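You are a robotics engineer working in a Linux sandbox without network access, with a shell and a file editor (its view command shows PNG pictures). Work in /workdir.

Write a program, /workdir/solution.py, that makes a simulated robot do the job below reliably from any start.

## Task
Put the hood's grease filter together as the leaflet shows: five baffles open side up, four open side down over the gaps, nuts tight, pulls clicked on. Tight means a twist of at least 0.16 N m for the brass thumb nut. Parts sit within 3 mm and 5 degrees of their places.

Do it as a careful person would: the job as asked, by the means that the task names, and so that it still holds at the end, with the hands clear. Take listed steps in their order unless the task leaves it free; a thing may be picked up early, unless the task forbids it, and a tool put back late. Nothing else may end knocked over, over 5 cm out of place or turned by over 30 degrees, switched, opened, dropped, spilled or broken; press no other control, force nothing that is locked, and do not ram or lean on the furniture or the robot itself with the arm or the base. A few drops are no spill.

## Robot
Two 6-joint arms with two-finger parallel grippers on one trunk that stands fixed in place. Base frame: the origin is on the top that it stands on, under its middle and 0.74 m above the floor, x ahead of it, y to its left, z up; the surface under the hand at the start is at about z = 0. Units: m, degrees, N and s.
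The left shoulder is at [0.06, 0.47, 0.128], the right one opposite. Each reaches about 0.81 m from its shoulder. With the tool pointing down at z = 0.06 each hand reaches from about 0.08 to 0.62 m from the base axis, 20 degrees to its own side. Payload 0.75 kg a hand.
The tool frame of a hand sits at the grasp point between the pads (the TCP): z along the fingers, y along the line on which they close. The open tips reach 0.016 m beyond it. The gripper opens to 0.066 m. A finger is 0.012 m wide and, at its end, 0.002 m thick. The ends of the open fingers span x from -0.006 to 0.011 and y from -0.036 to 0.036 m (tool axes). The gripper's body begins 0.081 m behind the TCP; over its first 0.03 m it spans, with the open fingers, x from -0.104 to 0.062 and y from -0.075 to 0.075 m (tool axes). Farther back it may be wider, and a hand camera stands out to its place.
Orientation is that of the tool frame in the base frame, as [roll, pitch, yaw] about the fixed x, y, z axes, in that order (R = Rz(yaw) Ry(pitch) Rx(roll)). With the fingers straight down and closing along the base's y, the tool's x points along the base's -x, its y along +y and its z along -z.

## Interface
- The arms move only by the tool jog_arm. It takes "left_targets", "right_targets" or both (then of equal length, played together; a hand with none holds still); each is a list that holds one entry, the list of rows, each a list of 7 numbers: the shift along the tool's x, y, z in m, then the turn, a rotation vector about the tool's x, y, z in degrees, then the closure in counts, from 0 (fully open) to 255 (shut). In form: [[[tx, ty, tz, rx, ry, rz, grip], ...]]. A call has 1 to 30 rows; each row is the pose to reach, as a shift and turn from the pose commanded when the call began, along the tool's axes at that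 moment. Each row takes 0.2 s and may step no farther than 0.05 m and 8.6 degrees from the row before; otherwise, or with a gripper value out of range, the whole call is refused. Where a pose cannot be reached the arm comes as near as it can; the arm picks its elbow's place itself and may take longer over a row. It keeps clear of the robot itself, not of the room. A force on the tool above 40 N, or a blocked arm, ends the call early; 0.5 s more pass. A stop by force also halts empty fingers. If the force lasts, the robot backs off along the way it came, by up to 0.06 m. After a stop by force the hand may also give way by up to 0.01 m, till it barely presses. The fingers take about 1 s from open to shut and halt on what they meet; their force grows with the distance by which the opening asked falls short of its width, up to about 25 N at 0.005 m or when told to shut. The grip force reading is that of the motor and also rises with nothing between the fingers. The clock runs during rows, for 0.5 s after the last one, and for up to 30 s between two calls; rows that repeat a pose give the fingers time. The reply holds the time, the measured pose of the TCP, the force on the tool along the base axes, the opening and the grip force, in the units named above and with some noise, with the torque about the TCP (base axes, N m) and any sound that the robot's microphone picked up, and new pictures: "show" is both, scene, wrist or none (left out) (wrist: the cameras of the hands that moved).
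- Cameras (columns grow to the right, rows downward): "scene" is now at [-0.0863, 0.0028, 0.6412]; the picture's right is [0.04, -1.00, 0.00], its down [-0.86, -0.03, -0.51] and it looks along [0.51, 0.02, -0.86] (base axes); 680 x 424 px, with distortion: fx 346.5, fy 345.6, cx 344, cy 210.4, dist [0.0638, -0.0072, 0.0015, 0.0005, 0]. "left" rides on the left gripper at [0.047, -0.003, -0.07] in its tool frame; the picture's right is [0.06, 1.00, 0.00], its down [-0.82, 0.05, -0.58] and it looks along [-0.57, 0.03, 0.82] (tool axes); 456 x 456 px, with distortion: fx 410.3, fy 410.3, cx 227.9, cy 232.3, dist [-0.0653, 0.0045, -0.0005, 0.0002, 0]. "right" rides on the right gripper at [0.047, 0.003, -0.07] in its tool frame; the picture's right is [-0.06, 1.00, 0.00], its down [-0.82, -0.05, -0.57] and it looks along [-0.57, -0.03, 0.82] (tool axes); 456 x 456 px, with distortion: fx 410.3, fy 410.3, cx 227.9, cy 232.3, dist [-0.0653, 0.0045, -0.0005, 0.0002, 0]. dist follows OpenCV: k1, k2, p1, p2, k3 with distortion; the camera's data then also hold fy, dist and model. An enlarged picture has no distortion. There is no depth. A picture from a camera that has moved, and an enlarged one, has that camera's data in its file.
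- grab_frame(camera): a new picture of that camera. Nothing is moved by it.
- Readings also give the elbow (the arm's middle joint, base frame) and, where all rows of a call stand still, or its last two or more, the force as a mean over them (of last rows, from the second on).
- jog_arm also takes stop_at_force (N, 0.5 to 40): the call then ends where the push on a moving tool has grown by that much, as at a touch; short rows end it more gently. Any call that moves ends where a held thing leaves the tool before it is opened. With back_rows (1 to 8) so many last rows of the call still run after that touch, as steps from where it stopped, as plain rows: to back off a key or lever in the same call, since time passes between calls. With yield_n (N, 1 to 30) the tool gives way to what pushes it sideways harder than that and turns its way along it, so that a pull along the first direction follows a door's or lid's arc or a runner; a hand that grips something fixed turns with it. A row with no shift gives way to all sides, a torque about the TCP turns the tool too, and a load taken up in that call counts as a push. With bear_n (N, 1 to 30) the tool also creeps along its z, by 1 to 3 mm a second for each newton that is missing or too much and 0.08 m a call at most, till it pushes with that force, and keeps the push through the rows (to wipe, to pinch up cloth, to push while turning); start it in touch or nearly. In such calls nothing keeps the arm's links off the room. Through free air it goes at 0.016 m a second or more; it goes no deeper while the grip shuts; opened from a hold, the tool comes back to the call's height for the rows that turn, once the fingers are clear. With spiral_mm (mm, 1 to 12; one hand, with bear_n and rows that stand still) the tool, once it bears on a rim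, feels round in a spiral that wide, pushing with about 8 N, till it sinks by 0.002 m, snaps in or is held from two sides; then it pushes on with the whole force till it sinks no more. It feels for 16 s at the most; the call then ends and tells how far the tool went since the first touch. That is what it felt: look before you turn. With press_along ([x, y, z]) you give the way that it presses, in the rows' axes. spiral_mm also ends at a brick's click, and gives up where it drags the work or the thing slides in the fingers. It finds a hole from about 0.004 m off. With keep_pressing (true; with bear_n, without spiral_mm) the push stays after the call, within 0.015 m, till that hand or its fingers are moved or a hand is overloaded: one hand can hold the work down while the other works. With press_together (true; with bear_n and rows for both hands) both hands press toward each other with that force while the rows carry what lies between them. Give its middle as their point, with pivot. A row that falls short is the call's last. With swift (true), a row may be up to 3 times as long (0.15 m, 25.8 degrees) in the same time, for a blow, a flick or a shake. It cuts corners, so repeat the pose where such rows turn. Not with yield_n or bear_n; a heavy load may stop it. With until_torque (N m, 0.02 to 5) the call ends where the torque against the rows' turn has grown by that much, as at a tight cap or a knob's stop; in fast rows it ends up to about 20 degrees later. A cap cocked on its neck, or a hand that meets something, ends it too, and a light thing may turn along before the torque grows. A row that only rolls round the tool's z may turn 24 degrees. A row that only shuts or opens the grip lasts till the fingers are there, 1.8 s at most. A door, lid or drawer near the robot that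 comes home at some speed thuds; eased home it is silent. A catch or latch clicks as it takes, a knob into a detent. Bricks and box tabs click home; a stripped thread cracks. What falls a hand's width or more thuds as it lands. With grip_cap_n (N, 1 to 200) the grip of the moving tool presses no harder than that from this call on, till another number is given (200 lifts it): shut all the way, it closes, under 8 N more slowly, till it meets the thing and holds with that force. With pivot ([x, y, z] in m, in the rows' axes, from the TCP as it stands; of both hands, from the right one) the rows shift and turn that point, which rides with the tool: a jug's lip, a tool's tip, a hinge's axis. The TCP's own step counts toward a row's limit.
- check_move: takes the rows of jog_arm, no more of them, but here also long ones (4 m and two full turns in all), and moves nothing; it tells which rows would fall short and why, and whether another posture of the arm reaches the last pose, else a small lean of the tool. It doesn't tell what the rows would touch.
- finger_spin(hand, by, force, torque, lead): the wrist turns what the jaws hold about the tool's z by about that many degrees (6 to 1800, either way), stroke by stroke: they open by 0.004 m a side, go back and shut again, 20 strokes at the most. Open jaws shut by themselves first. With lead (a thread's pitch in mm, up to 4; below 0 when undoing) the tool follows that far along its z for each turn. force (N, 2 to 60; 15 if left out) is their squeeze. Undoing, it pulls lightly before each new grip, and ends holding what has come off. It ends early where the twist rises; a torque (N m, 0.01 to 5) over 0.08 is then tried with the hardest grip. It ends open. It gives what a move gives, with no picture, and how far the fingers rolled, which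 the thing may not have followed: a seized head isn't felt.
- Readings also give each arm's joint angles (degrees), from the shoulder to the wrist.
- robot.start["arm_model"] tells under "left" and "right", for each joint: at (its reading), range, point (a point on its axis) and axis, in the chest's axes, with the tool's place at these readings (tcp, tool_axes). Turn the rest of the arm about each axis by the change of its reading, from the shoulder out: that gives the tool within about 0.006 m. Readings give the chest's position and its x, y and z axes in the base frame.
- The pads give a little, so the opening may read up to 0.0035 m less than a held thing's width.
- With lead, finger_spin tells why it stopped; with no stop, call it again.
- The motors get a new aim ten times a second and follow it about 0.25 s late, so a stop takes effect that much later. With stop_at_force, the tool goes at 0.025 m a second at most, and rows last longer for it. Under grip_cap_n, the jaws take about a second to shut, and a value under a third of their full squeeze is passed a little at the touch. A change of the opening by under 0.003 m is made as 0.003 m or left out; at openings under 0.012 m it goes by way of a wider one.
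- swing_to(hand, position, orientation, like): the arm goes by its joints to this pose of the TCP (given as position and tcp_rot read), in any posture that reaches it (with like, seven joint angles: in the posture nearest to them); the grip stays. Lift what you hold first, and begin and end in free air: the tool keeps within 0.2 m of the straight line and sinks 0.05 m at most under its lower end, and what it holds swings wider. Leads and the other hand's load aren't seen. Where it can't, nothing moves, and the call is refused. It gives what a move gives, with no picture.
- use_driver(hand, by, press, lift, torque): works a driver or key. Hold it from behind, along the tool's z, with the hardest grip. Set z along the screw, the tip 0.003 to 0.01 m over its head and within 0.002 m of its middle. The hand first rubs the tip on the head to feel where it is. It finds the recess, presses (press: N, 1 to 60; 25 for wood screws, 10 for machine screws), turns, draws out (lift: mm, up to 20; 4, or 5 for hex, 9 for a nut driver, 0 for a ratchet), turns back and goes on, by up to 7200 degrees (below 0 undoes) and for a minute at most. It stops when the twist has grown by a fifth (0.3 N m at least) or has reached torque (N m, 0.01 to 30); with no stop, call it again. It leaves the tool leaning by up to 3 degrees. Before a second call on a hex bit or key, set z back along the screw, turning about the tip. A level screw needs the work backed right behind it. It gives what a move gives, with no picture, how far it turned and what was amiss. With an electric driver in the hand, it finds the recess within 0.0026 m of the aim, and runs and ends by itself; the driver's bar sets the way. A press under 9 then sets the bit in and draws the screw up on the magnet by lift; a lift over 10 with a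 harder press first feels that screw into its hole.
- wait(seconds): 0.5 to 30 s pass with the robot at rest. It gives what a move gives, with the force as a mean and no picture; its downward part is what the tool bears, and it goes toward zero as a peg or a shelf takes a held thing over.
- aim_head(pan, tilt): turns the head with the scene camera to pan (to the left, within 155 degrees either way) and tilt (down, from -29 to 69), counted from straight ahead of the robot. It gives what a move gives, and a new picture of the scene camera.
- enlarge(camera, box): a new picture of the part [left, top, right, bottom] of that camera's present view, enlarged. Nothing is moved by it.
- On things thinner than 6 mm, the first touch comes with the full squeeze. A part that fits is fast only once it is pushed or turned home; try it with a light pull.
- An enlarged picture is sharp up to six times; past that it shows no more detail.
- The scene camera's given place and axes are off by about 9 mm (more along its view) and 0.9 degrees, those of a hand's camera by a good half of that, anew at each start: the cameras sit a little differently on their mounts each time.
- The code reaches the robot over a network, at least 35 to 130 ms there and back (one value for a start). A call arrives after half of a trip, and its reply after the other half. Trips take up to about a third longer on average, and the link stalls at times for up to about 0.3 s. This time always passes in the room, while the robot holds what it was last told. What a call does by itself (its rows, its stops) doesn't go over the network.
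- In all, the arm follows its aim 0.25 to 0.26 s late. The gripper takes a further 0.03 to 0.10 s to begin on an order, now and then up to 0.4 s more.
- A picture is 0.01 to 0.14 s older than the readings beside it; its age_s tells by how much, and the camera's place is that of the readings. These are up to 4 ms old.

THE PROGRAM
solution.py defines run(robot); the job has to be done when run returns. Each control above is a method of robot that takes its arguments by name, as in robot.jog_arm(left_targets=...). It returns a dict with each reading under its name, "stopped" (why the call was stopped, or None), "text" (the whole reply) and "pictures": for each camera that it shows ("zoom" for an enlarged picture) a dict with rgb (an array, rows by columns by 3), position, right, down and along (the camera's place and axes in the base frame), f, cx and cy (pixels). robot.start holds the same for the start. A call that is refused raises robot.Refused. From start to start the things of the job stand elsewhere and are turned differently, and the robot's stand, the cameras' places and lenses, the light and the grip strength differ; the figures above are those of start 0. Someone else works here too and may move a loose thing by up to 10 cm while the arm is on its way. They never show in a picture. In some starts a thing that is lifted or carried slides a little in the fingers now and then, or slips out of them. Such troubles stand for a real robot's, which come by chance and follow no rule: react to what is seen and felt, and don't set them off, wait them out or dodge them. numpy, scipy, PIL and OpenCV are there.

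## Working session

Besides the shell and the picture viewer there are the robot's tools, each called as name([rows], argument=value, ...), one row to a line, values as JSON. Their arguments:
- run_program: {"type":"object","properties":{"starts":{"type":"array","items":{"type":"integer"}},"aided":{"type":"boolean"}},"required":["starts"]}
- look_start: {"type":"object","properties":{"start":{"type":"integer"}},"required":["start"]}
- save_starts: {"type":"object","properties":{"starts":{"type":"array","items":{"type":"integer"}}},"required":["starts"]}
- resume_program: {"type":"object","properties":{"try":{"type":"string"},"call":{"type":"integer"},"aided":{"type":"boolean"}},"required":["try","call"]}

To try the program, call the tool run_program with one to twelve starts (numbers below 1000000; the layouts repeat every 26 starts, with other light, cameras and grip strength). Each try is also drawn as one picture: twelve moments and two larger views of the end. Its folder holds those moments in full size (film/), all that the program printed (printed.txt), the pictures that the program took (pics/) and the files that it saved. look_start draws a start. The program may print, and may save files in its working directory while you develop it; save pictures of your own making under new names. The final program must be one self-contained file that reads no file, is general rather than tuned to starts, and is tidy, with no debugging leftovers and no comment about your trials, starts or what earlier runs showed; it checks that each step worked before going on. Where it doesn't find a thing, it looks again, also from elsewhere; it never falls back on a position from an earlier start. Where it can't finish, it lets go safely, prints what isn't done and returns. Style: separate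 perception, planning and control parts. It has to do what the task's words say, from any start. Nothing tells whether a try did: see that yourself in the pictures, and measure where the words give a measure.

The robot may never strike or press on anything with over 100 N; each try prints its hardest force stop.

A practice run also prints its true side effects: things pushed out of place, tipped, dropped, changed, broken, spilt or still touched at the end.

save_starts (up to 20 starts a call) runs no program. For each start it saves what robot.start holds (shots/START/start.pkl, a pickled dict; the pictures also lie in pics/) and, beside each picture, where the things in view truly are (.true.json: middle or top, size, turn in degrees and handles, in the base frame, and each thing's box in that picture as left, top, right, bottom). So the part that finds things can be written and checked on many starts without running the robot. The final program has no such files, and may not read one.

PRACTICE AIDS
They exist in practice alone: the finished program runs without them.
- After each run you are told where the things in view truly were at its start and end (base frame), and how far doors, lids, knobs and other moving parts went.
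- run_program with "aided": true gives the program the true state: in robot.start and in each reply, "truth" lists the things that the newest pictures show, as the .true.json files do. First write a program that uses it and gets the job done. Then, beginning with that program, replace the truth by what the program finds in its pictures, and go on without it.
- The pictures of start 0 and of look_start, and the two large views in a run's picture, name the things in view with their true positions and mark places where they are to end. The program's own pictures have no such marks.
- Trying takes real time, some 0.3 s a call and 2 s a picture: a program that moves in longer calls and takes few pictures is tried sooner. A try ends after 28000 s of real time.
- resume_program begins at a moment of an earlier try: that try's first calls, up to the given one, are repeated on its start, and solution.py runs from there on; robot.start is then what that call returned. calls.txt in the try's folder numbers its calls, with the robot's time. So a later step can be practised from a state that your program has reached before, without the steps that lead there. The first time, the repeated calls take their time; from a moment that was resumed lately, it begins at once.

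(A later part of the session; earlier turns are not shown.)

```bash
cd /workdir; cat src/i_skills.py
```

```text
# ======================================================================================
# Control: the steps of the work
# ======================================================================================

class Skills:
    """The handling steps. Each looks before it acts, checks its result and raises a Setback if that is wrong."""

    SLIDE_IN_HAND = spread((5, 0.3, 4), (0.5, 5, 0.5))
    FRAME_NUDGE = spread((5, 5, 0), (0, 0, 1.2))
    PARK = np.radians([58, -5, 100, 0, 85, 0])

    def __init__(self, link, bench, eyes, finder, planner):
        self.link, self.bench, self.eyes, self.finder, self.planner = link, bench, eyes, finder, planner
        self.arms = {side: Arm(link, hand) for side, hand in bench.hands.items()}
        self.frame = bench.frame

    # --- getting about

    def travel(self, side, joints):
        arm = self.arms[side]
        if not arm.tracked:
            arm.regain_track()
        arm.follow(self.planner.path(side, arm.goal, joints))

    def _parking(self, side):
        return self.PARK * [self.arms[side].hand.linkage.outward, 1, 1, 1, 1, 1]

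    def parked(self, side):
        return np.abs(self.arms[side].goal - self._parking(side)).max() < 3 * DEG

    def park(self, *sides):
        for side in sides:
            if not self.parked(side):
                self.travel(side, self._parking(side))

    def go_to(self, side, tool):
        """Brings a hand to a pose in free air, with the other arm out of the way."""
        hand = self.arms[side].hand
        self.park(OTHER[side])
        self.travel(side, hand.joints_for(hand.leaned(tool)).clip(hand.linkage.lowest, hand.linkage.highest))

    def rise(self, side, back=0.0):
        """Draws the tool back along its own axis by `back`, and then up until it is above everything."""
        arm = self.arms[side]
        drawn = arm.intended() @ shift(z=-back)
        arm.slide(drawn, shift(z=max(0.0, 0.105 - drawn[2, 3])) @ drawn)
        if gap(arm.hand.pose(), arm.intended())[2] > 25 * MM:
            arm.slide(arm.hand.pose())
            raise Setback(f"the {side} hand is held down")

    def get_clear(self, side):
        """Gets a hand into free air from wherever a setback has left it."""
        arm, thing = self.arms[side], self.bench.held(side)
        if thing and not self.grips(side, thing.kind):
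            self.finder.lose(thing)
            thing, arm.load = None, 0.0
        if not thing and arm.closure == 255:
            arm.open_to(max(arm.hand.opening + NARROW_PLAY, 0.04))
        if not self.parked(side):
            self.rise(side, 0.0 if thing else 0.05)

    # --- looking

    def see_frame(self, view):
        """Follows the frame, which the work may push about a little."""
        self.frame.loosen(spread((0.2, 0.2, 0), (0, 0, 0.05)))
        return self.eyes.see(view, self.frame, 0.45, self.FRAME_NUDGE)

    def check_frame(self, *views):
        """Follows the frame in pictures that have to show it; if none does, the head has another look."""
        if not any([self.see_frame(view) for view in views]) and not self.see_frame(self.overview(self.frame)):
            self.frame.found = False
            raise Setback("the frame isn't where it was")

    def overview(self, *things):
        """A picture of the head's camera that holds these things."""
        return self.eyes.from_head(np.vstack([carry(thing.pose(), thing.shape.corners) for thing in things]), 0.015)

    def grips(self, side, kind):
        """Whether the shut fingers stand as far apart as they do on a part of this kind."""
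        return -4 * MM < self.arms[side].hand.opening - kind.width < 3 * MM

    def watch(self, side, thing, *others):
        """Looks at a held part, which may have slid in the fingers, and at the frame.

        The head looks too if things are named for it, or if the hand's camera leaves a doubt about a long part.
        """
        if not self.grips(side, thing.kind):
            raise Setback(f"the {thing.kind.name} has left the {side} hand")
        view, before = self.eyes.from_hand(side), thing.local()
        self.see_frame(view)
        seen = self.eyes.see(view, thing, 0.5, self.SLIDE_IN_HAND)
        sure = seen and thing.pinned and norm(gap(before, thing.local())[:3]) < 2.5 * MM
        if others or (thing.kind.is_long and not sure):
            view = self.overview(thing, *others)
            (self.check_frame if self.frame in others else self.see_frame)(view)
            if not self.eyes.see(view, thing, 0.5, self.SLIDE_IN_HAND) and not seen:
                self.eyes.see(view, thing, 0.55, 2.5 * self.SLIDE_IN_HAND)

    # --- picking up

    def _close_on(self, side, thing, grip):
        """Goes in to a grip from close before it, shuts the fingers and takes the part as held."""
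        arm, hand = self.arms[side], self.arms[side].hand
        with contextlib.suppress(Shortfall):
            for _ in range(2):
                arm.learn_sag()
                arm.slide(thing.pose() @ grip, pace=0.25)
                if offset(inv(hand.pose()) @ thing.pose() @ grip)[2] < 3 * MM:
                    break
        x, y, z, _, pitch, _ = offset(inv(hand.pose()) @ thing.pose() @ grip)
        if z > 4 * MM or math.hypot(x, y) > 7 * MM:
            raise Setback(f"the {side} fingers have met something above the {thing.kind.name}")
        arm.open_to(0.0)
        if not self.grips(side, thing.kind):
            raise Setback(f"the {side} hand missed the {thing.kind.name}")
        square = grip @ about(PINCH, turn(X, math.atan(grip[1, 2] / grip[1, 1])))
        thing.put(hand, nudge([x, 0, z, 0, pitch, 0]) @ inv(square), spread((1, 0.4, 1), (0.7, 1, 0.5)))
        thing.pinned, arm.load = False, thing.kind.mass

    def pick(self, side, thing, tool, place, play):
        """Picks a part up, after a look from above and a close one; if it lies differently, the hand stays empty."""
        arm, spin, grip = self.arms[side], inv(thing.pose()) @ place, inv(place) @ tool

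        def as_planned(seen):
            if not seen:
                self.finder.lose(thing)
                raise Setback(f"the {thing.kind.name} isn't where it was")
            change = gap(place, thing.pose())
            if norm(change[:3]) < (8 + 2 * thing.setbacks) * MM and norm(change[3:]) < (10 + 5 * thing.setbacks) * DEG:
                return True
            thing.setbacks += 0.5
            self.rise(side)
            return False

        arm.ask_opening(thing.kind.width + play)
        self.go_to(side, tool @ shift(z=-0.09))
        thing.set_loose(thing.pose() @ spin, spread(0, 0))
        least = max(0.5, (0.58 if thing.kind.is_round else 0.68) - 0.07 * thing.setbacks)
        if not as_planned(self.finder.confirm(self.eyes.from_hand(side), thing, least)):
            return
        arm.slide(thing.pose() @ grip @ shift(z=-0.03))
        view = self.eyes.from_hand(side)
        if not as_planned(self.eyes.see(view, thing, 0.5, spread((4, 4, 1), (1, 1, 2)))):
            return
        neighbours = [other for other in self.finder.around(thing, 0.07) if other is not thing]
        if not all(self.finder.still_there(view, other) for other in neighbours):
            raise Setback(f"a part beside the {thing.kind.name} isn't where it was")
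        self._close_on(side, thing, grip)
        self.rise(side)
        self.watch(side, thing)

    def pass_on(self, side, thing, giving, spin, grip):
        """Hands a part to the other hand."""
        taker = self.arms[OTHER[side]]
        self.go_to(side, giving)
        self.watch(side, thing, thing)
        thing.put(thing.parent, thing.local() @ spin, spread(1.5, 1))
        taker.ask_opening(thing.kind.width + WIDE_PLAY + 4 * MM)
        self.travel(taker.side, taker.hand.joints_for(thing.pose() @ grip @ shift(z=-0.075)))
        taker.learn_sag()
        for back in (0.075, 0.028):
            if back < 0.075:
                taker.slide(thing.pose() @ grip @ shift(z=-back))
            if not self.eyes.see(self.eyes.from_hand(taker.side), thing, 0.5, spread(4, 2)):
                raise Setback(f"the {thing.kind.name} doesn't show to the other hand")
        self._close_on(taker.side, thing, grip)
        giver = self.arms[side]
        giver.open_to(thing.kind.width + WIDE_PLAY + 4 * MM)
        giver.load = 0.0
        giver.slide(giver.intended() @ shift(z=-0.075))
        self.park(side)
        self.watch(taker.side, thing)

    # --- putting down

    def _let_go(self, side, thing):
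        arm, place = self.arms[side], thing.pose()
        arm.open_to(thing.kind.width + NARROW_PLAY)
        arm.load = 0.0
        thing.set_loose(place, spread((2, 2, 1.5), 1))
        self.rise(side, 0.04)

    def set_down(self, side, thing, place):
        """Lays a held part on a free spot."""
        arm = self.arms[side]
        self.go_to(side, shift(z=0.075) @ place @ inv(thing.local()))
        self.watch(side, thing)
        arm.slide(shift(z=0.012) @ place @ inv(thing.local()))
        self.watch(side, thing, thing)
        arm.learn_sag()
        arm.slide(shift(z=-MM) @ place @ inv(thing.local()), pace=0.15)
        self._let_go(side, thing)
        thing.set_loose(place, spread((3, 3, 0.5), 1))

    @staticmethod
    def _downhill(thing):
        """The level direction towards the lower end of a part whose other end has been held up; else nothing."""
        ends = carry(thing.pose(), thing.kind.ends)
        slope = ends[ends[:, 2].argmin()] - ends[ends[:, 2].argmax()]
        return unit(slope * [1, 1, 0]) if slope[2] < -3 * MM else np.zeros(3)

    def _new_aim(self, side, thing, attempt):
        """By how much to shift the aim for a part that was held up.

        A baffle goes towards the end that got in. A round part is tried to both sides along the camera's line of sight.
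        """
        if thing.kind.is_round:
            sight = (self.arms[side].hand.camera.pose() - thing.pose())[:3, 3]
            return (1.4, -2.8, 1.4, 0)[attempt] * MM * unit(sight * [1, 1, 0])
        return (1.6, 1.2, 0.9, 0)[attempt] * MM * self._downhill(thing) * (thing.kind is BAFFLES)

    def _wiggle(self, side, tool, radii):
        """Circles about a pose, once with each radius."""
        steps = [radius * rot(Z * k * math.pi / 3)[:, 0] for radius in radii for k in range(7)]
        self.arms[side].slide(*(pose(step) @ tool for step in steps), tool, pace=0.05)

    def lay_in(self, side, thing, seat, place):
        """Lowers a held part into its seat. It stays in the hand if it has slid so far that the plan is void."""
        arm, spin, aside = self.arms[side], inv(self.frame.pose() @ seat.above(0)) @ place, np.zeros(3)

        def goal(height):
            return pose(aside) @ self.frame.pose() @ seat.above(height) @ spin

        def tool(height):
            return goal(height) @ inv(thing.local())

        def sinks_to(height, margin):
            arm.slide(tool(height), pace=0.1)
            self.watch(side, thing)
            if thing.misfit(goal(height))[1] > margin and not self._downhill(thing).any():
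                self._wiggle(side, tool(height), (2.5 * MM, (4 if thing.kind.is_round else 2.5) * MM))
                self.watch(side, thing)
            return thing.misfit(goal(height))[1] <= margin

        hover, dip = seat.entry + 5 * MM, (6 if thing.kind.is_round else 8) * MM
        allowed = 8 * MM if thing.kind is BARS else min(seat.caught, 4 * MM) + 0.5 * MM
        self.go_to(side, tool(max(hover + 0.03, 0.09 - goal(0)[2, 3])))
        for attempt in range(4):
            self.watch(side, thing)
            if arm.hand.leeway(np.array([tool(0), tool(hover)])).min() < -0.5 * DEG:
                self.rise(side)
                return
            for look in range(4):
                arm.slide(tool(hover), pace=0.3)
                self.watch(side, thing, *[self.frame] * (look == 0))
                arm.learn_sag()
                if thing.misfit(goal(hover))[0] < (0.8 + 0.2 * look) * MM:
                    break
            if sinks_to(seat.entry - dip, 3.5 * MM) and sinks_to(-1.5 * MM, allowed):
                break
            aside += self._new_aim(side, thing, attempt)
            arm.slide(shift(z=hover + 2 * MM) @ arm.intended())
        else:
            raise Setback(f"the {seat.name} doesn't go into its seat")
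        self._let_go(side, thing)
        if not self.sits(side, thing, seat, seat.above(0) @ spin):
            raise Setback(f"the {seat.name} doesn't lie in its seat")
        seat.take(thing)

    def inspect(self, side, thing, local):
        """Looks with the hand's and the head's camera at a part that should have this pose in the frame.

        Returns how far it is off sideways and upward, or None if it doesn't show.
        """
        views = [self.eyes.from_hand(side), self.overview(self.frame)]
        self.check_frame(*views)
        thing.put(self.frame, local, spread((0.6, 0.6, 0.5), 0.3))
        jump = spread((3, 3, 5), 8) if thing.kind.is_round else spread((2.5, 2.5, 8), (4, 3, 1))
        return thing.misfit(self.frame.pose() @ local) if self.eyes.see_in_all(views, thing, 0.42, jump) else None

    def sits(self, side, thing, seat, local):
        """Whether a part is seen to have this pose in the frame. If not, it counts as loose."""
        misfit = self.inspect(side, thing, local)
        if misfit and seat.admits(*misfit):
            thing.put(self.frame, local, spread(0.5, 0.3))
            return True
        thing.set_loose(thing.pose(), spread(2, 2))
        if not misfit:
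            self.finder.lose(thing)
        return False

    def draw_frame(self, side, grip, way):
        """Draws the frame by its near rail."""
        arm, opening = self.arms[side], FRAMES.width + WIDE_PLAY + 4 * MM
        arm.ask_opening(opening)
        self.go_to(side, self.frame.pose() @ grip @ shift(z=-0.08))
        self.check_frame(self.eyes.from_hand(side))
        arm.slide(self.frame.pose() @ grip)
        arm.open_to(0.0)
        start = arm.hand.pose()
        for _ in range(2):
            share_done = gap(start, arm.hand.pose())[:3] @ way / (way @ way)
            arm.slide(pose(way * np.clip(1 - share_done, 0, 1)) @ arm.intended(), pace=0.2)
        drawn = pose(gap(start, arm.hand.pose())[:3] * [1, 1, 0]) @ self.frame.pose()
        self.frame.set_loose(drawn, spread((4, 4, 0.05), (0.05, 0.05, 2.5)))
        arm.slide(arm.hand.pose())
        arm.open_to(opening)
        self.rise(side, 0.04)
        self.check_frame(self.overview(self.frame), self.eyes.from_hand(side))


class Fastening:
    """Fastens the parts that have been laid on their seats: screws the nuts down and clicks the pulls on."""

    OPENING = NUTS.width + 11 * MM
    SEATING_TWIST, LEAST_TWIST, WANTED_TWIST = 0.11, 0.21, 0.26
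    TURNS_DOWN, FLAT = 6.5, 45 * DEG
    PUSHES, HARDEST_PUSH = (0, 12, 20, 26, 31, 36, 41, 46, 51), 29

    def __init__(self, skills):
        self.skills, self.frame = skills, skills.frame
        self.snaps = 0

    def _over(self, arm, seat, height, roll):
        """The tool's pose with the fingertips this far above the middle of a part that is home in its seat."""
        return arm.hand.upright((self.frame.pose() @ seat.place)[:3, 3] + height * Z, roll)

    def _look(self, arm):
        self.skills.check_frame(self.skills.eyes.from_hand(arm.side))

    def screw(self, seat):
        """Runs a nut down its stud, stroke by stroke, and tightens it."""
        nut = seat.thing
        side, rolls = self.skills.planner.upright_hand(nut.pose()[:3, 3] + 4 * MM * Z, self.OPENING, [nut])
        arm = self.skills.arms[side]
        arm.ask_opening(self.OPENING)
        self.skills.go_to(side, self._over(arm, seat, 0.05, rolls[0]))
        self._look(arm)
        arm.settle(self._over(arm, seat, 0.022, rolls[0]))
        twist = self._run_down(arm, seat, *rolls)
        self.skills.rise(side, 0.03)
        misfit = self.skills.inspect(side, nut, seat.place)
        if seat.turns < 1 and not self.skills.sits(side, nut, seat, seat.above(0)):
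            seat.thing = None
            raise Setback("the thumb nut isn't on its stud")
        down = misfit[1] < min(2 + 0.7 * nut.setbacks, 4) * MM if misfit else seat.turns > self.TURNS_DOWN - 1
        seat.done = down and twist >= self.LEAST_TWIST
        nut.put(self.frame, seat.place if down else seat.above(-3 * MM), spread(0.5, 0.3))
        if not seat.done:
            raise Setback("the thumb nut isn't tight on its bar")

    def _run_down(self, arm, seat, first, last):
        """Grips, rolls, lets go and rolls back until the nut is tight. Returns the twist that it held at last."""
        frictions, twist, misses, seated, doubted = [0.04], 0.0, 0, False, False
        for count in range(64):
            if count % 3 == 0 or misses or seated:
                self._look(arm)
            height = max(self.TURNS_DOWN - seat.turns - 1, -0.5 if seated else 2) - min(misses, 2)
            start = arm.goal[5]
            arm.settle(self._over(arm, seat, height * MM, start))
            arm.open_to(0.0)
            if not self.skills.grips(arm.side, NUTS):
                misses += 1
            elif not seated:
                seated, misses = self._stroke(arm, seat, last, frictions), 0
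            else:
                twist = self._tighten(arm, last, np.median(frictions))
                seated, misses = twist >= self.SEATING_TWIST, misses + (not arm.tracked)
                if twist >= self.LEAST_TWIST and seat.turns < self.TURNS_DOWN - 2 and not doubted:
                    arm.roll(first - arm.goal[5] - DEG)
                    twist, seated, doubted = 0.0, False, True
            seat.turns += (arm.goal[5] - start) / (2 * math.pi)
            arm.open_to(self.OPENING)
            if twist >= self.LEAST_TWIST or misses > 2:
                break
            arm.slide(shift(z=0.007 if arm.tracked else 0.02) @ arm.intended())
            if not arm.tracked:
                arm.regain_track()
            arm.roll(-((arm.goal[5] - first + 3 * DEG) // self.FLAT) * self.FLAT - 0.01 * DEG)
        return twist

    def _stroke(self, arm, seat, last, frictions):
        """Rolls the gripped nut on by a whole number of its flats. Returns whether it has met its seat."""
        angle = max((last - arm.goal[5] + 3 * DEG) // self.FLAT, 1) * self.FLAT
        pace = 0.45 if seat.turns + angle / (2 * math.pi) > self.TURNS_DOWN - 1.1 else 1.0
        if arm.roll(angle, pace, until_torque=self.SEATING_TWIST):
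            return True
        if arm.twist() - np.median(frictions) >= self.SEATING_TWIST:
            return True
        frictions.append(arm.twist())
        return False

    def _tighten(self, arm, last, friction):
        """Turns on in small steps until the nut holds the wanted twist. Returns the highest twist reached."""
        highest = 0.0
        for count in range(14):
            if arm.goal[5] > last - 2 * DEG or highest >= self.WANTED_TWIST:
                break
            if count >= 7 and highest < self.SEATING_TWIST:
                break
            step = np.clip((self.WANTED_TWIST - highest) * 50, 3, 8) * DEG
            if arm.roll(step):
                return highest
            highest = max(highest, arm.twist() - friction)
        arm.roll(-3 * DEG)
        return highest

    def press(self, seat):
        """Pushes a pull down with the fingertips until it is heard to snap on."""
        pull, skills = seat.thing, self.skills
        top = PULL.corners[:, 2].max()
        side, rolls = skills.planner.upright_hand(pull.pose()[:3, 3] + (top + 4 * MM) * Z, 0.0, [pull])
        arm = skills.arms[side]
        roll = np.clip(arm.goal[5], *rolls)

        def tool(height):
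            return self._over(arm, seat, top + height, roll) @ shift(-FINGER_MIDDLE)

        if skills.link.snaps == self.snaps:
            arm.ask_opening(4 * MM)
            skills.go_to(side, tool(0.04))
            self._look(arm)
            arm.slide(tool(0.014))
            for _ in range(3):
                self._look(arm)
                arm.settle(tool(0.006))
                self._push(arm, tool(-MM))
                arm.slide(tool(0.014))
                if skills.link.snaps > self.snaps:
                    break
            arm.ask_opening(FULL_OPENING)
            skills.rise(side)
        seat.done, self.snaps = skills.link.snaps > self.snaps, skills.link.snaps
        if seat.done:
            pull.put(self.frame, seat.place, spread(0.5, 0.3))
            return
        if not skills.sits(side, pull, seat, seat.place):
            seat.thing = None
        raise Setback("the pull didn't snap on")

    def _push(self, arm, tool):
        """Bears straight down at a pose, harder and harder, until something snaps."""
        try:
            for newtons in self.PUSHES:
                arm.load = -newtons / 9.81
                arm.slide(tool, pace=0.1)
                if self.skills.link.snaps > self.snaps or arm.push() > self.HARDEST_PUSH:
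                    break
        finally:
            arm.load = 0.0
```

```bash
cd /workdir; cat src/j_job.py; cat src/g_planner.py
```

```text
# ======================================================================================
# The job
# ======================================================================================

class Job:
    """Works through the leaflet's steps, one move at a time, and plans anew after each."""

    MOST_SETBACKS, MOST_MOVES = 10, 24
    PARTS = (BARS, MATS, BAFFLES, NUTS, PULLS)
    # The opening at which the fingers are looked at too (mm), the point of the frame, the distance, yaw and lean.
    CALIBRATION_VIEWS = ((66, (0, 0.05), 0.34, 0, 10), (50, (0.02, 0.02), 0.26, -40, 5),
                         (None, (0.06, 0.08), 0.22, 35, -5), (None, (-0.06, 0.06), 0.22, -80, 15),
                         (None, (0.03, 0.1), 0.2, 0, -10))

    def __init__(self, robot):
        self.bench = Bench(robot.start)
        link = Link(robot, self.bench.hands)
        self.eyes = Eyes(link, self.bench)
        self.finder, self.planner = Finder(self.eyes), Planner(self.bench)
        self.skills = Skills(link, self.bench, self.eyes, self.finder, self.planner)
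        self.fastening = Fastening(self.skills)
        self.steps = leaflet_steps()
        self.prepared, self.drawn = 0, False
        self.thing = self.seat = self.troubled = None
        self.searched_for, self.setbacks_in_hand = set(), 0

    def open_seats(self):
        """The seats that are not done, step by step."""
        steps = [[seat for seat in step if not seat.done] for step in self.steps]
        return [step for step in steps if step]

    def work(self):
        """Goes on until all is done, or until one seat has taken too many tries."""
        preparations = [self.find_frame, *(functools.partial(self.calibrate, side) for side in SIDES), self.survey,
                        self.draw_frame]
        setbacks = moves = 0
        while self.open_seats() and setbacks <= self.MOST_SETBACKS and moves <= self.MOST_MOVES:
            left = sum(map(len, self.open_seats())) - self.prepared
            try:
                if self.prepared < len(preparations):
                    preparations[self.prepared]()
                    self.prepared += 1
                else:
                    self.advance()
            except Setback as setback:
                print(f"Trying again: {setback}.")
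                setbacks += 1
                self.recover()
            moves += 1
            if sum(map(len, self.open_seats())) - self.prepared < left:
                setbacks = moves = 0

    def finish(self):
        """Puts down what is still held, takes the hands away and tells what isn't done."""
        for side in SIDES:
            for _ in range(3):
                try:
                    if thing := self.bench.held(side):
                        self.skills.set_down(side, thing, self.planner.spot(side, thing))
                    self.skills.park(side)
                    break
                except Setback:
                    self.recover()
        undone = [seat.name for step in self.open_seats() for seat in step]
        print("Not done: " + ", ".join(undone) + "." if undone else "The grease filter is put together.")

    # --- getting ready

    def find_frame(self):
        self.skills.park(*SIDES)
        middle = [box((0.15, 0.55), (-0.33, 0.33), (0,))]
        for areas, least in (middle, 0.75), (Finder.TILES, 0.7), (middle, 0.62):
            self.finder.search([FRAMES], areas, least)
        if not self.bench.frame.found:
            raise Setback("the frame doesn't show")
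        if not self.bench.leaflet.found:
            self.finder.find_leaflet()

    def calibrate(self, side):
        """Looks at the frame from several postures, which shows how the arm and its camera truly stand."""
        arm = self.skills.arms[side]
        outward, seen = arm.hand.linkage.outward, 0
        for opening, (x, y), distance, yaw, lean in self.CALIBRATION_VIEWS:
            point = carry(self.bench.frame.pose(), [(x, y * outward, 0.02)])[0]
            arm.ask_opening(opening * MM if opening else FULL_OPENING)
            self.skills.go_to(side, self.planner.viewpoint(side, point, distance, [yaw * outward * DEG], lean * DEG))
            view = self.eyes.from_hand(side)
            if opening:
                self.eyes.see_fingers(view, side)
            seen += self.eyes.see_from_afar(view, self.bench.frame, 0.63)
        if seen < 4:
            arm.hand.forget()
            raise Setback(f"the {side} hand's camera doesn't show the frame")

    def survey(self):
        self.skills.park(*SIDES)
        self.finder.search(self.PARTS, Finder.TILES, 0.7)
        self.bench.fixtures += [(BAR_RESTS, bar.pose()) for bar in self.bench.loose(BARS)]

    def draw_frame(self):
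        plan = self.planner.frame_pull()
        if plan and not self.drawn:
            self.drawn = True
            self.skills.draw_frame(*plan)

    # --- the work

    def advance(self):
        """Makes the next move: fastens a part that lies on its seat, goes on with a held one, or picks one up."""
        seats, *later = self.open_seats()
        laid = next((seat for seat in seats if seat.thing), None)
        side = next((side for side in SIDES if self.bench.held(side)), None)
        if not self.bench.frame.found:
            self.find_frame()
        elif laid:
            self.thing = laid.thing
            (self.fastening.screw if laid.kind is NUTS else self.fastening.press)(laid)
        elif side:
            self.carry_on(side, self.bench.held(side), self.seat)
        elif self.troubled or self.finder.lost:
            self.take_stock(seats)
        else:
            self.fetch(seats, sum(later, []))

    def fetch(self, seats, later_seats):
        kind = seats[0].kind
        self.look_for(kind)
        pick = self.planner.next_pick(seats, later_seats)
        if not pick:
            for thing in self.bench.loose(kind):
                self.finder.lose(thing)
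            raise Setback(f"no {kind.name} can be taken and brought to its seat")
        self.seat, self.thing, self.setbacks_in_hand = pick.seat, pick.thing, 0
        self.skills.pick(pick.side, pick.thing, pick.tool, pick.place, pick.play)

    def carry_on(self, side, thing, seat):
        """Takes a held part one move nearer to its seat. One that keeps giving trouble is laid down and found anew."""
        if self.setbacks_in_hand >= 2:
            self.setbacks_in_hand = 0
            self.skills.set_down(side, thing, self.planner.spot(side, thing))
            self.finder.lose(thing)
            return
        move, plan = self.planner.next_move(side, thing, seat)
        if move == "pass":
            self.skills.pass_on(side, thing, *plan)
        elif move == "set down":
            self.skills.set_down(side, thing, plan)
        else:
            self.skills.lay_in(side, thing, seat, plan)

    def take_stock(self, seats):
        """After a setback, checks the parts near it and searches for those that have gone from their places."""
        self.skills.park(*SIDES)
        self.skills.check_frame()
        troubled, self.troubled = self.troubled, None
        if troubled and not troubled.parent:
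            if self.seat in seats and self.finder.in_seat(troubled, self.seat):
                self.seat.take(troubled)
            for thing in self.finder.around(troubled, 0.11):
                self.finder.still_there(self.skills.overview(thing), thing)
        lost, self.finder.lost = [thing for thing in self.finder.lost if not thing.found], []
        kinds = [kind for kind in self.PARTS if any(thing.kind is kind for thing in lost)]
        areas = [thing.pose()[:3, 3] * [1, 1, 0] + box((-0.22, 0.22), (-0.24, 0.24), (0,)) for thing in lost]
        self.finder.search(kinds, areas, 0.68)

    def look_for(self, kind):
        """Searches for the missing parts of a kind: all over with the head's camera, then with the hands' cameras."""
        missing = self.bench.missing(kind)
        if not missing or (self.bench.loose(kind) and self.searched_for.issuperset(missing)):
            return
        self.skills.park(*SIDES)
        self.finder.search([kind], Finder.TILES, 0.68)
        for x, y in ((0.13, 0.63), (0.4, 0.6), (0.6, 0.35), (0.35, 0.33), (0.1, 0.2), (0.32, 0.05)):
            for side in SIDES[::-1]:
                if self.bench.missing(kind):
                    point = np.array([x, y * self.bench.hands[side].linkage.outward, 0])
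                    yaws = np.arange(8) * 45 * DEG
                    self.skills.go_to(side, self.planner.viewpoint(side, point, 0.34, yaws, 15 * DEG))
                    self.finder.search_view([kind], self.eyes.from_hand(side), 0.62)
        if self.bench.missing(kind):
            self.skills.park(*SIDES)
            self.finder.search([kind], Finder.TILES, 0.55)
        self.searched_for = set(self.bench.missing(kind))
        if not self.bench.loose(kind):
            raise Setback(f"no {kind.name} is to be seen")

    def recover(self):
        """Brings both hands into free air after a setback, and notes a part that has left the fingers."""
        if self.thing:
            self.thing.setbacks += 1
            self.troubled = self.thing
            self.setbacks_in_hand += 1
        for side in sorted(SIDES, key=lambda side: self.bench.held(side) is not None):
            try:
                self.skills.get_clear(side)
            except Setback as setback:
                print(f"While getting clear, {setback}.")


def run(robot):
    job = Job(robot)
    job.work()
    job.finish()
# ======================================================================================
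# Planning
# ======================================================================================

OTHER = dict(zip(SIDES, SIDES[::-1]))
HOPELESS = 1000.0
WIDE_PLAY, NARROW_PLAY = 14 * MM, 8 * MM


class Setback(Exception):
    """A step didn't work out. The job goes on from what is seen afterwards."""


class Shortfall(Setback):
    """The robot didn't let an arm go all the way."""


Manner = collections.namedtuple("Manner", "slant lift play cost")
Pick = collections.namedtuple("Pick", "seat thing side tool place play")

PLACING = [Manner(0, 0, NARROW_PLAY, 0)]
PICKING = [Manner(slant * DEG, 0, WIDE_PLAY, (slant / 10) ** 2) for slant in (0, -7, 7, -14, 14)]
CRAMPED = [Manner(wide.slant, lift * MM, NARROW_PLAY, wide.cost + 5 + lift) for wide in PICKING for lift in (0, 3)]


class Holds:
    """For one arm and a part at one pose, the cheapest way to hold it with each of some grips.

    `cost` is per grip. `tool` is the tool's pose for it, `place` the one of the part's equivalent poses that goes
    with it, and `play` tells how much wider than the part the fingers open. A part that is picked up may be taken
    at a slant, since it turns as the fingers shut, and where room is short with less play or higher up.
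    """

    def __init__(self, hand, kind, place, grips, relief, manners=PLACING, most_tilt=40 * DEG):
        places = place @ kind.symmetries
        changes = np.array([about(PINCH, turn(X, manner.slant)) @ shift(z=-manner.lift) for manner in manners])
        _, _, plays, extras = np.array(manners).T
        tools = places[:, None] @ grips[:, None, None] @ changes
        tilt = np.arccos(np.clip(-tools[..., 2, 2], -1, 1))
        cost = np.where(tilt <= most_tilt, (tilt / (24 * DEG)) ** 2 + extras, HOPELESS)
        cost[cost < HOPELESS] += self._strain(hand, tools[cost < HOPELESS])
        for play in set(plays):
            chosen = (cost < HOPELESS) & (plays == play)
            cost[chosen] += hindrance(relief, tools[chosen], kind.width + play)
        rows = np.arange(len(grips))
        spin, manner = np.unravel_index(cost.reshape(len(grips), -1).argmin(axis=1), cost.shape[1:])
        self.tool, self.place, self.play = tools[rows, spin, manner], places[spin], plays[manner]
        self.cost = cost[rows, spin, manner] + (kind.mass * 9.81 * grips[:, 0, 3] / 0.04) ** 2

    @staticmethod
    def _strain(hand, tools):
        """The cost of joints near their ends at these poses, above them and on the way in."""
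        leeway = np.minimum(hand.leeway(tools), hand.leeway(shift(z=0.03) @ tools))
        leeway[:, 2] += 3 * DEG * (leeway[:, 2] > 0)
        leeway = np.minimum(leeway.min(axis=1), np.delete(hand.leeway(tools @ shift(z=-0.06)), 2, axis=1).min(axis=1))
        joints = hand.joints_for(tools)
        stretch = 0.5 * ((40 * DEG - joints[:, 2]) / (24 * DEG)).clip(0) ** 2
        cost = 0.6 * (1 - leeway / (6 * DEG)).clip(0) + 0.03 * np.abs(joints[:, 5]) + stretch
        for k in np.flatnonzero((joints[:, 2] > 122 * DEG) & (leeway > 0)):
            cost[k] += crowding(hand.linkage, joints[k])
        return np.where(leeway > 0, cost, HOPELESS)


def crowding(linkage, joints):
    """The cost of a folded arm with the hand near its own base, which the robot doesn't let it come close to."""
    points = carry(linkage.tool(joints), HAND_CORNERS) - linkage.shoulder
    room = (np.hypot(points[:, 0], points[:, 1]) + (points[:, 2] - 0.05).clip(0)).min()
    return 0.3 * max(0.0, 120 - room / MM) + 0.5 * max(0.0, joints[2] / DEG - 143)


def hindrance(relief, tools, opening):
    """The cost of coming close to other things with the hand at each of these poses."""
    probes = hand_probes(round(opening / MM))
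    points = carry(tools, probes) - np.outer(probes[:, 2] < -45 * MM, Z * 8 * MM)
    tight, roomy = relief.headroom(points), relief.headroom(points, roomy=True)
    return np.where(tight > -2.5 * MM, 0.5 * (0.5 - tight / MM).clip(0) + 1.0 * (roomy < -2.5 * MM), HOPELESS)


def can_share(kind, grips, others):
    """Whether two hands can hold a part together, for each grip, each other grip and each of the part's symmetries.

    They come from opposite sides, with the fingers apart or crossed.
    """
    first, second = grips[:, None, None], (kind.symmetries @ others[:, None])[None]
    facing, along = ((first[..., :3, k] * second[..., :3, k]).sum(axis=-1) for k in (2, 1))
    apart = np.linalg.norm(carry(first, [PINCH]) - carry(second, [PINCH]), axis=-1)[..., 0]
    return (facing < -0.45) & ((apart > 28 * MM) | (np.abs(along) < 0.15))


class Ways:
    """The costs of getting a part of one kind to a seat: directly, from hand to hand, or set down in between."""

    HANDOVER, RELAY = 4.0, 3.0

    def __init__(self, bench, kind, grips):
        self.bench, self.kind, self.grips, self.relief = bench, kind, grips, bench.relief()
        self.sharing = np.where(can_share(kind, grips, grips).any(axis=2), self.HANDOVER, HOPELESS)
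        if kind.is_round:
            self.sharing += 2 + 3 * (1 + np.outer(grips[:, 2, 2], grips[:, 2, 2]))
        self.spots = [(self.holds(place, self.relief), self.holds(place, self.relief, manners=PICKING))
                      for place in self._free_places()]

    def holds(self, place, relief, **options):
        return {side: Holds(hand, self.kind, place, self.grips, relief, **options)
                for side, hand in self.bench.hands.items()}

    def _free_places(self):
        """Poses on level, empty spots: some between the arms, and some before each of them."""
        kind, chosen = self.kind, []
        half = np.abs(kind.shape.corners[:, :2]).max(axis=0) + 12 * MM
        footprint = box(np.linspace(-1, 1, math.ceil(half[0] / (4 * MM))), np.linspace(-1, 1, 7), (0,)) * [*half, 0]
        yaws = [0] if kind.is_round else [0, math.pi / 2]
        places = np.array([flat(x, y, 0, yaw) for x in np.arange(0.11, 0.46, 0.012)
                           for y in np.arange(-0.42, 0.42, 0.012) for yaw in yaws])
        heights = self.relief.under(carry(places, footprint))
        places[:, 2, 3] = heights.max(axis=1)
        free = (np.ptp(heights, axis=1) < MM) & (places[:, 2, 3] < 11 * MM)
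        free &= (np.abs(carry(inv(self.bench.frame.pose()), places[:, :3, 3])[:, :2]) > 0.14).any(axis=1)
        places = places[free]
        for anchor in [(0.22, 0.0)] * (6 if kind.is_round else 2) + [(0.3, 0.27), (0.3, -0.27)]:
            if len(places):
                chosen.append(places[np.linalg.norm(places[:, :2, 3] - anchor, axis=1).argmin()])
                places = places[np.linalg.norm(places[:, :2, 3] - chosen[-1][:2, 3], axis=1) > 0.03]
        return [kind.resting(rest, *place[:3, 3], heading(place)) for place in chosen
                for rest in kind.rests[:1 if kind.is_round else 2]]

    def _unseen(self, hand):
        """The cost of grips with which the hand's camera sees neither end of the part."""
        ends = carry(np.linalg.inv(self.grips @ hand.camera.nominal), self.kind.ends)
        return 2.0 * ~(np.abs(ends[..., 1]) < 0.5 * ends[..., 2]).any(axis=1)

    def to(self, seat):
        """For each side and grip, what it costs to go on directly, by the other hand, and by way of each spot."""
        at_seat = self.holds(self.bench.frame.pose() @ seat.above(0), self.relief, most_tilt=32 * DEG)
        direct = {side: 1.5 * at_seat[side].cost + self._unseen(hand) for side, hand in self.bench.hands.items()}
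        best = direct
        for _ in range(3):
            onward = [self.RELAY + min((picks[side].cost + best[side]).min() for side in SIDES)
                      for _, picks in self.spots]
            options = {side: np.array([direct[side], (self.sharing + best[OTHER[side]]).min(axis=1),
                                       *(puts[side].cost + rest for (puts, _), rest in zip(self.spots, onward))])
                       for side in SIDES}
            best = {side: options[side].min(axis=0) for side in SIDES}
        return options, at_seat


class Planner:
    """Chooses which part goes where, by which hand and way."""

    EASY_REACH = 0.56

    def __init__(self, bench):
        self.bench, self.hands = bench, bench.hands
        self.random = np.random.default_rng(0)
        self.meeting_poses = np.array([pose(self.random.uniform((0.18, -0.1, 0.16), (0.36, 0.1, 0.28)), rotation)
                                       for rotation in Rotation.random(8000, random_state=0).as_matrix()])

    def _whim(self, thing, count):
        """Random costs that grow with a thing's setbacks, so that what failed isn't simply repeated."""
        return self.random.random(count) * thing.setbacks

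    def _on_frame(self, thing):
        points = carry(inv(self.bench.frame.pose()) @ thing.pose(), thing.shape.corners)
        return bool((np.abs(points[:, :2]) < 0.125).all(axis=1).any())

    def next_pick(self, seats, later_seats):
        """The seat to fill next, the part for it and how to pick that up; or None if there is no way.

        The parts are shared out over the seats of later steps too. One that lies loose on the frame goes first.
        """
        kind = seats[0].kind
        things, wanted = self.bench.loose(kind), seats + [seat for seat in later_seats if seat.kind is kind]
        ways = Ways(self.bench, kind, kind.grips)
        onward = np.array([[ways.to(seat)[0][side].min(axis=0) for side in SIDES] for seat in wanted])
        picks = [ways.holds(thing.pose(), self.bench.relief([thing]), manners=PICKING + CRAMPED) for thing in things]
        taking = np.array([[holds[side].cost + self._whim(thing, len(kind.grips)) + thing.setbacks for side in SIDES]
                           for thing, holds in zip(things, picks)])
        total = (taking[:, None] + onward[None]).reshape(len(things), len(wanted), -1)
        cheapest = total.min(axis=2).clip(max=HOPELESS)
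        rank = cheapest + 100
        rank[linear_sum_assignment(cheapest + 100 * (np.arange(len(wanted)) >= len(seats)))] -= 100
        rank[list(map(self._on_frame, things))] -= 200
        i, j = np.unravel_index(rank[:, :len(seats)].argmin(), (len(things), len(seats)))
        if cheapest[i, j] >= HOPELESS:
            return None
        side, grip = divmod(int(total[i, j].argmin()), len(kind.grips))
        holds = picks[i][SIDES[side]]
        return Pick(wanted[j], things[i], SIDES[side], holds.tool[grip], holds.place[grip], holds.play[grip])

    def next_move(self, side, thing, seat):
        """What to do with a held part: ("seat", its pose there), ("pass", meeting) or ("set down", its pose)."""
        kind, grip = thing.kind, inv(thing.local())
        ways = Ways(self.bench, kind, np.array([*kind.grips, grip]))
        options, at_seat = ways.to(seat)
        costs = options[side][:, -1]
        costs[2:] = np.minimum(costs[2:], [HOPELESS / 2 + puts[side].cost[-1] for puts, _ in ways.spots])
        for choice in np.argsort(costs):
            if costs[choice] >= HOPELESS:
                break
            if choice == 0:
                return "seat", at_seat[side].place[-1]
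            if choice > 1:
                return "set down", ways.spots[choice - 2][0][side].place[-1]
            taking = (ways.sharing[-1] + options[OTHER[side]].min(axis=0))[:-1]
            grips = [kind.grips[k] for k in np.argsort(taking)[:12] if taking[k] < HOPELESS]
            meeting = self._meeting(side, thing, grips)
            if meeting:
                return "pass", meeting
        raise Setback(f"there is no way on with the {kind.name} in the {side} hand")

    def spot(self, side, thing):
        """The pose at which a held part is most easily set down."""
        ways = Ways(self.bench, thing.kind, inv(thing.local())[None])
        holds = min((puts[side] for puts, _ in ways.spots), key=lambda holds: holds.cost[0], default=None)
        if holds is None or holds.cost[0] >= HOPELESS:
            raise Setback(f"there is no place to set the {thing.kind.name} down")
        return holds.place[0]

    def _meeting(self, side, thing, grips):
        """For passing a part on: the giver's tool pose, a symmetry of the part and the taker's grip; or None."""
        kind, held, relief = thing.kind, inv(thing.local()), self.bench.relief()
        giver, taker = self.hands[side], self.hands[OTHER[side]]
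        probes = hand_probes(round((kind.width + WIDE_PLAY) / MM))
        for grip in grips:
            found = []
            for spin in kind.symmetries[can_share(kind, held[None], grip[None])[0, 0]]:
                between_hands = inv(held) @ spin @ grip
                points = carry(between_hands, probes)
                finger_room = fingers(round(kind.width / MM)).distance(points).min()
                if finger_room < 2.5 * MM or GRIPPER.distance(points).min() < 12.5 * MM:
                    continue
                giving, taking = self.meeting_poses, self.meeting_poses @ between_hands
                leeway = np.min([hand.leeway(tools @ shift(z=-back)).min(axis=1) for back in (0, 0.08)
                                 for hand, tools in ((giver, giving), (taker, taking))], axis=0)
                effort = sum(np.abs(hand.joints_for(tools)[:, [3, 5]]).sum(axis=1)
                             for hand, tools in ((giver, giving), (taker, taking)))
                cost = 3 * (1 - leeway / (20 * DEG)).clip(0) + 0.25 * effort + 8 * giving[:, 2, 3]
                for k in np.argsort(np.where(leeway > 4 * DEG, cost, np.inf))[:min(40, (leeway > 4 * DEG).sum())]:
                    points = np.vstack([carry(giving[k], probes), carry(taking[k], probes),
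                                        carry(giving[k] @ thing.local(), kind.shape.corners)])
                    if relief.headroom(points, roomy=True) > 0.04:
                        found.append((cost[k], giving[k], spin, grip))
                        break
            if found:
                return min(found, key=lambda option: option[0])[1:]
        return None

    def _longest_reach(self, frame_pose):
        """How far from a shoulder the farthest stud is, for the arms that can turn to it."""
        above_studs = box((-121, 121), (-100, 100), (60,)) * MM
        tools = frame_pose @ np.array([pose(stud, rot(Y * math.pi)) for stud in above_studs])
        return np.min([np.linalg.norm((tools[:, :3, 3] - hand.linkage.shoulder)[:, :2], axis=1)
                       + (hand.leeway(tools)[:, 0] < 2.5 * DEG) for hand in self.hands.values()], axis=0).max()

    def frame_pull(self):
        """How to draw the frame closer, so that all studs are in easy reach: side, grip and shift; or None."""
        start, relief = self.bench.frame.pose(), self.bench.relief([self.bench.frame])
        footprint = box(np.linspace(-0.136, 0.136, 70), np.linspace(-0.144, 0.144, 70), (0,))
        at_start = {side: Holds(hand, FRAMES, start, FRAMES.grips, relief).cost for side, hand in self.hands.items()}
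        best, plan = max(self._longest_reach(start), self.EASY_REACH), None
        for (k, grip), way in itertools.product(enumerate(FRAMES.grips), np.arange(40, 9, -5) * MM):
            direction = unit(start[:3, :3] @ carry(grip, [PINCH])[0] * [1, 1, 0])
            end = pose(direction * way) @ start
            if relief.under(carry(pose(direction * 12 * MM) @ end, footprint)).max() > 0:
                continue
            for side, hand in self.hands.items():
                effort = at_start[side][k] + Holds(hand, FRAMES, end, grip[None], relief).cost[0]
                cost = max(self._longest_reach(end), self.EASY_REACH) + 0.1 * way + MM * effort
                if cost < best:
                    best, plan = cost, (side, grip, direction * way)
        return plan

    def upright_hand(self, point, opening, without):
        """The side that comes down on a point most nearly upright, and the range of roll that is free there."""
        relief, options = self.bench.relief(without), []
        for side, hand in self.hands.items():
            joints = hand.joints_for(hand.upright(point))
            rolls = np.arange(-168, 169, 6) * DEG
            tools = np.array([hand.links(np.r_[joints[:5], roll])[2] for roll in rolls])
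            free = (hindrance(relief, tools, opening) < HOPELESS) & (hand.linkage.leeway(joints)[:5].min() > 0)
            if free.any():
                index = np.flatnonzero(free)
                run = rolls[max(np.split(index, np.flatnonzero(np.diff(index) > 1) + 1), key=len)]
                merit = -tools[0, 2, 2] + 1e-4 * len(run) + 0.01 * min(joints[2], 1.0)
                options.append((merit, side, (run[0], run[-1])))
        if not options:
            raise Setback("neither hand can come down on the place")
        return max(options)[1:]

    def viewpoint(self, side, point, distance, yaws, lean):
        """A tool pose at which the hand's camera looks at a point, or at the nearest place that it can."""
        hand = self.hands[side]
        tools = np.array([turn(Z, yaw) @ turn(Y, math.pi + lean) for yaw in yaws])
        cameras = tools @ hand.camera.nominal
        ideal = point - distance * cameras[:, :3, 2] - cameras[:, :3, 3]
        home = np.array([0.27, 0.6 * hand.linkage.shoulder[1], ideal[0, 2]])
        tools = np.array([pose(at + share * (home - at), tool)
                          for share in np.linspace(0, 1, 30) for at, tool in zip(ideal, tools)])
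        clear = self.bench.relief().headroom(carry(tools, hand_probes(66)), roomy=True) > 0.04
        return tools[np.argmax(clear & (hand.leeway(tools).min(axis=1) > 3 * DEG))]

    def path(self, side, start, goal):
        """Joint angles that lead from start to goal clear of the things, the leaflet and the other arm."""
        hand, other = self.hands[side], self.hands[OTHER[side]]
        relief, probes = self.bench.relief(), hand_probes(round(hand.opening / MM))[::2]
        solids = other.solids(other.joints)
        if held := self.bench.held(side):
            probes = np.vstack([probes, carry(held.local(), held.shape.skin(15 * MM))])
        if held := self.bench.held(other.side):
            solids.append((held.shape, held.pose()))

        def room(joints):
            points = carry(hand.links(joints)[2], probes)
            from_solids = (shape.distance(carry(inv(at), points)).min() for shape, at in solids)
            return min(relief.headroom(points, roomy=True), *from_solids)

        def stretch(a, b):
            count = 2 + int(np.abs((b - a) * [1, 1, 1, 0.5, 0.5, 0.35]).max() / (1.5 * DEG))
            return list(np.linspace(a, b, count)[1:])

        needed = min(25 * MM, room(start) - 2 * MM, room(goal) - 2 * MM)
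        for attempt in range(400):
            scatter = min(attempt, 100) * 0.008 * np.array([0.6, 0.5, 0.7, 1, 1, 2])
            via = (start + goal) / 2 + self.random.normal(size=6) * scatter
            via = via.clip(hand.linkage.lowest, hand.linkage.highest) if attempt else via
            path = stretch(start, via) + stretch(via, goal)
            if all(room(path[k]) >= needed for k in self.random.permutation(len(path))):
                return path
        raise Setback(f"there is no free way for the {side} arm")
```

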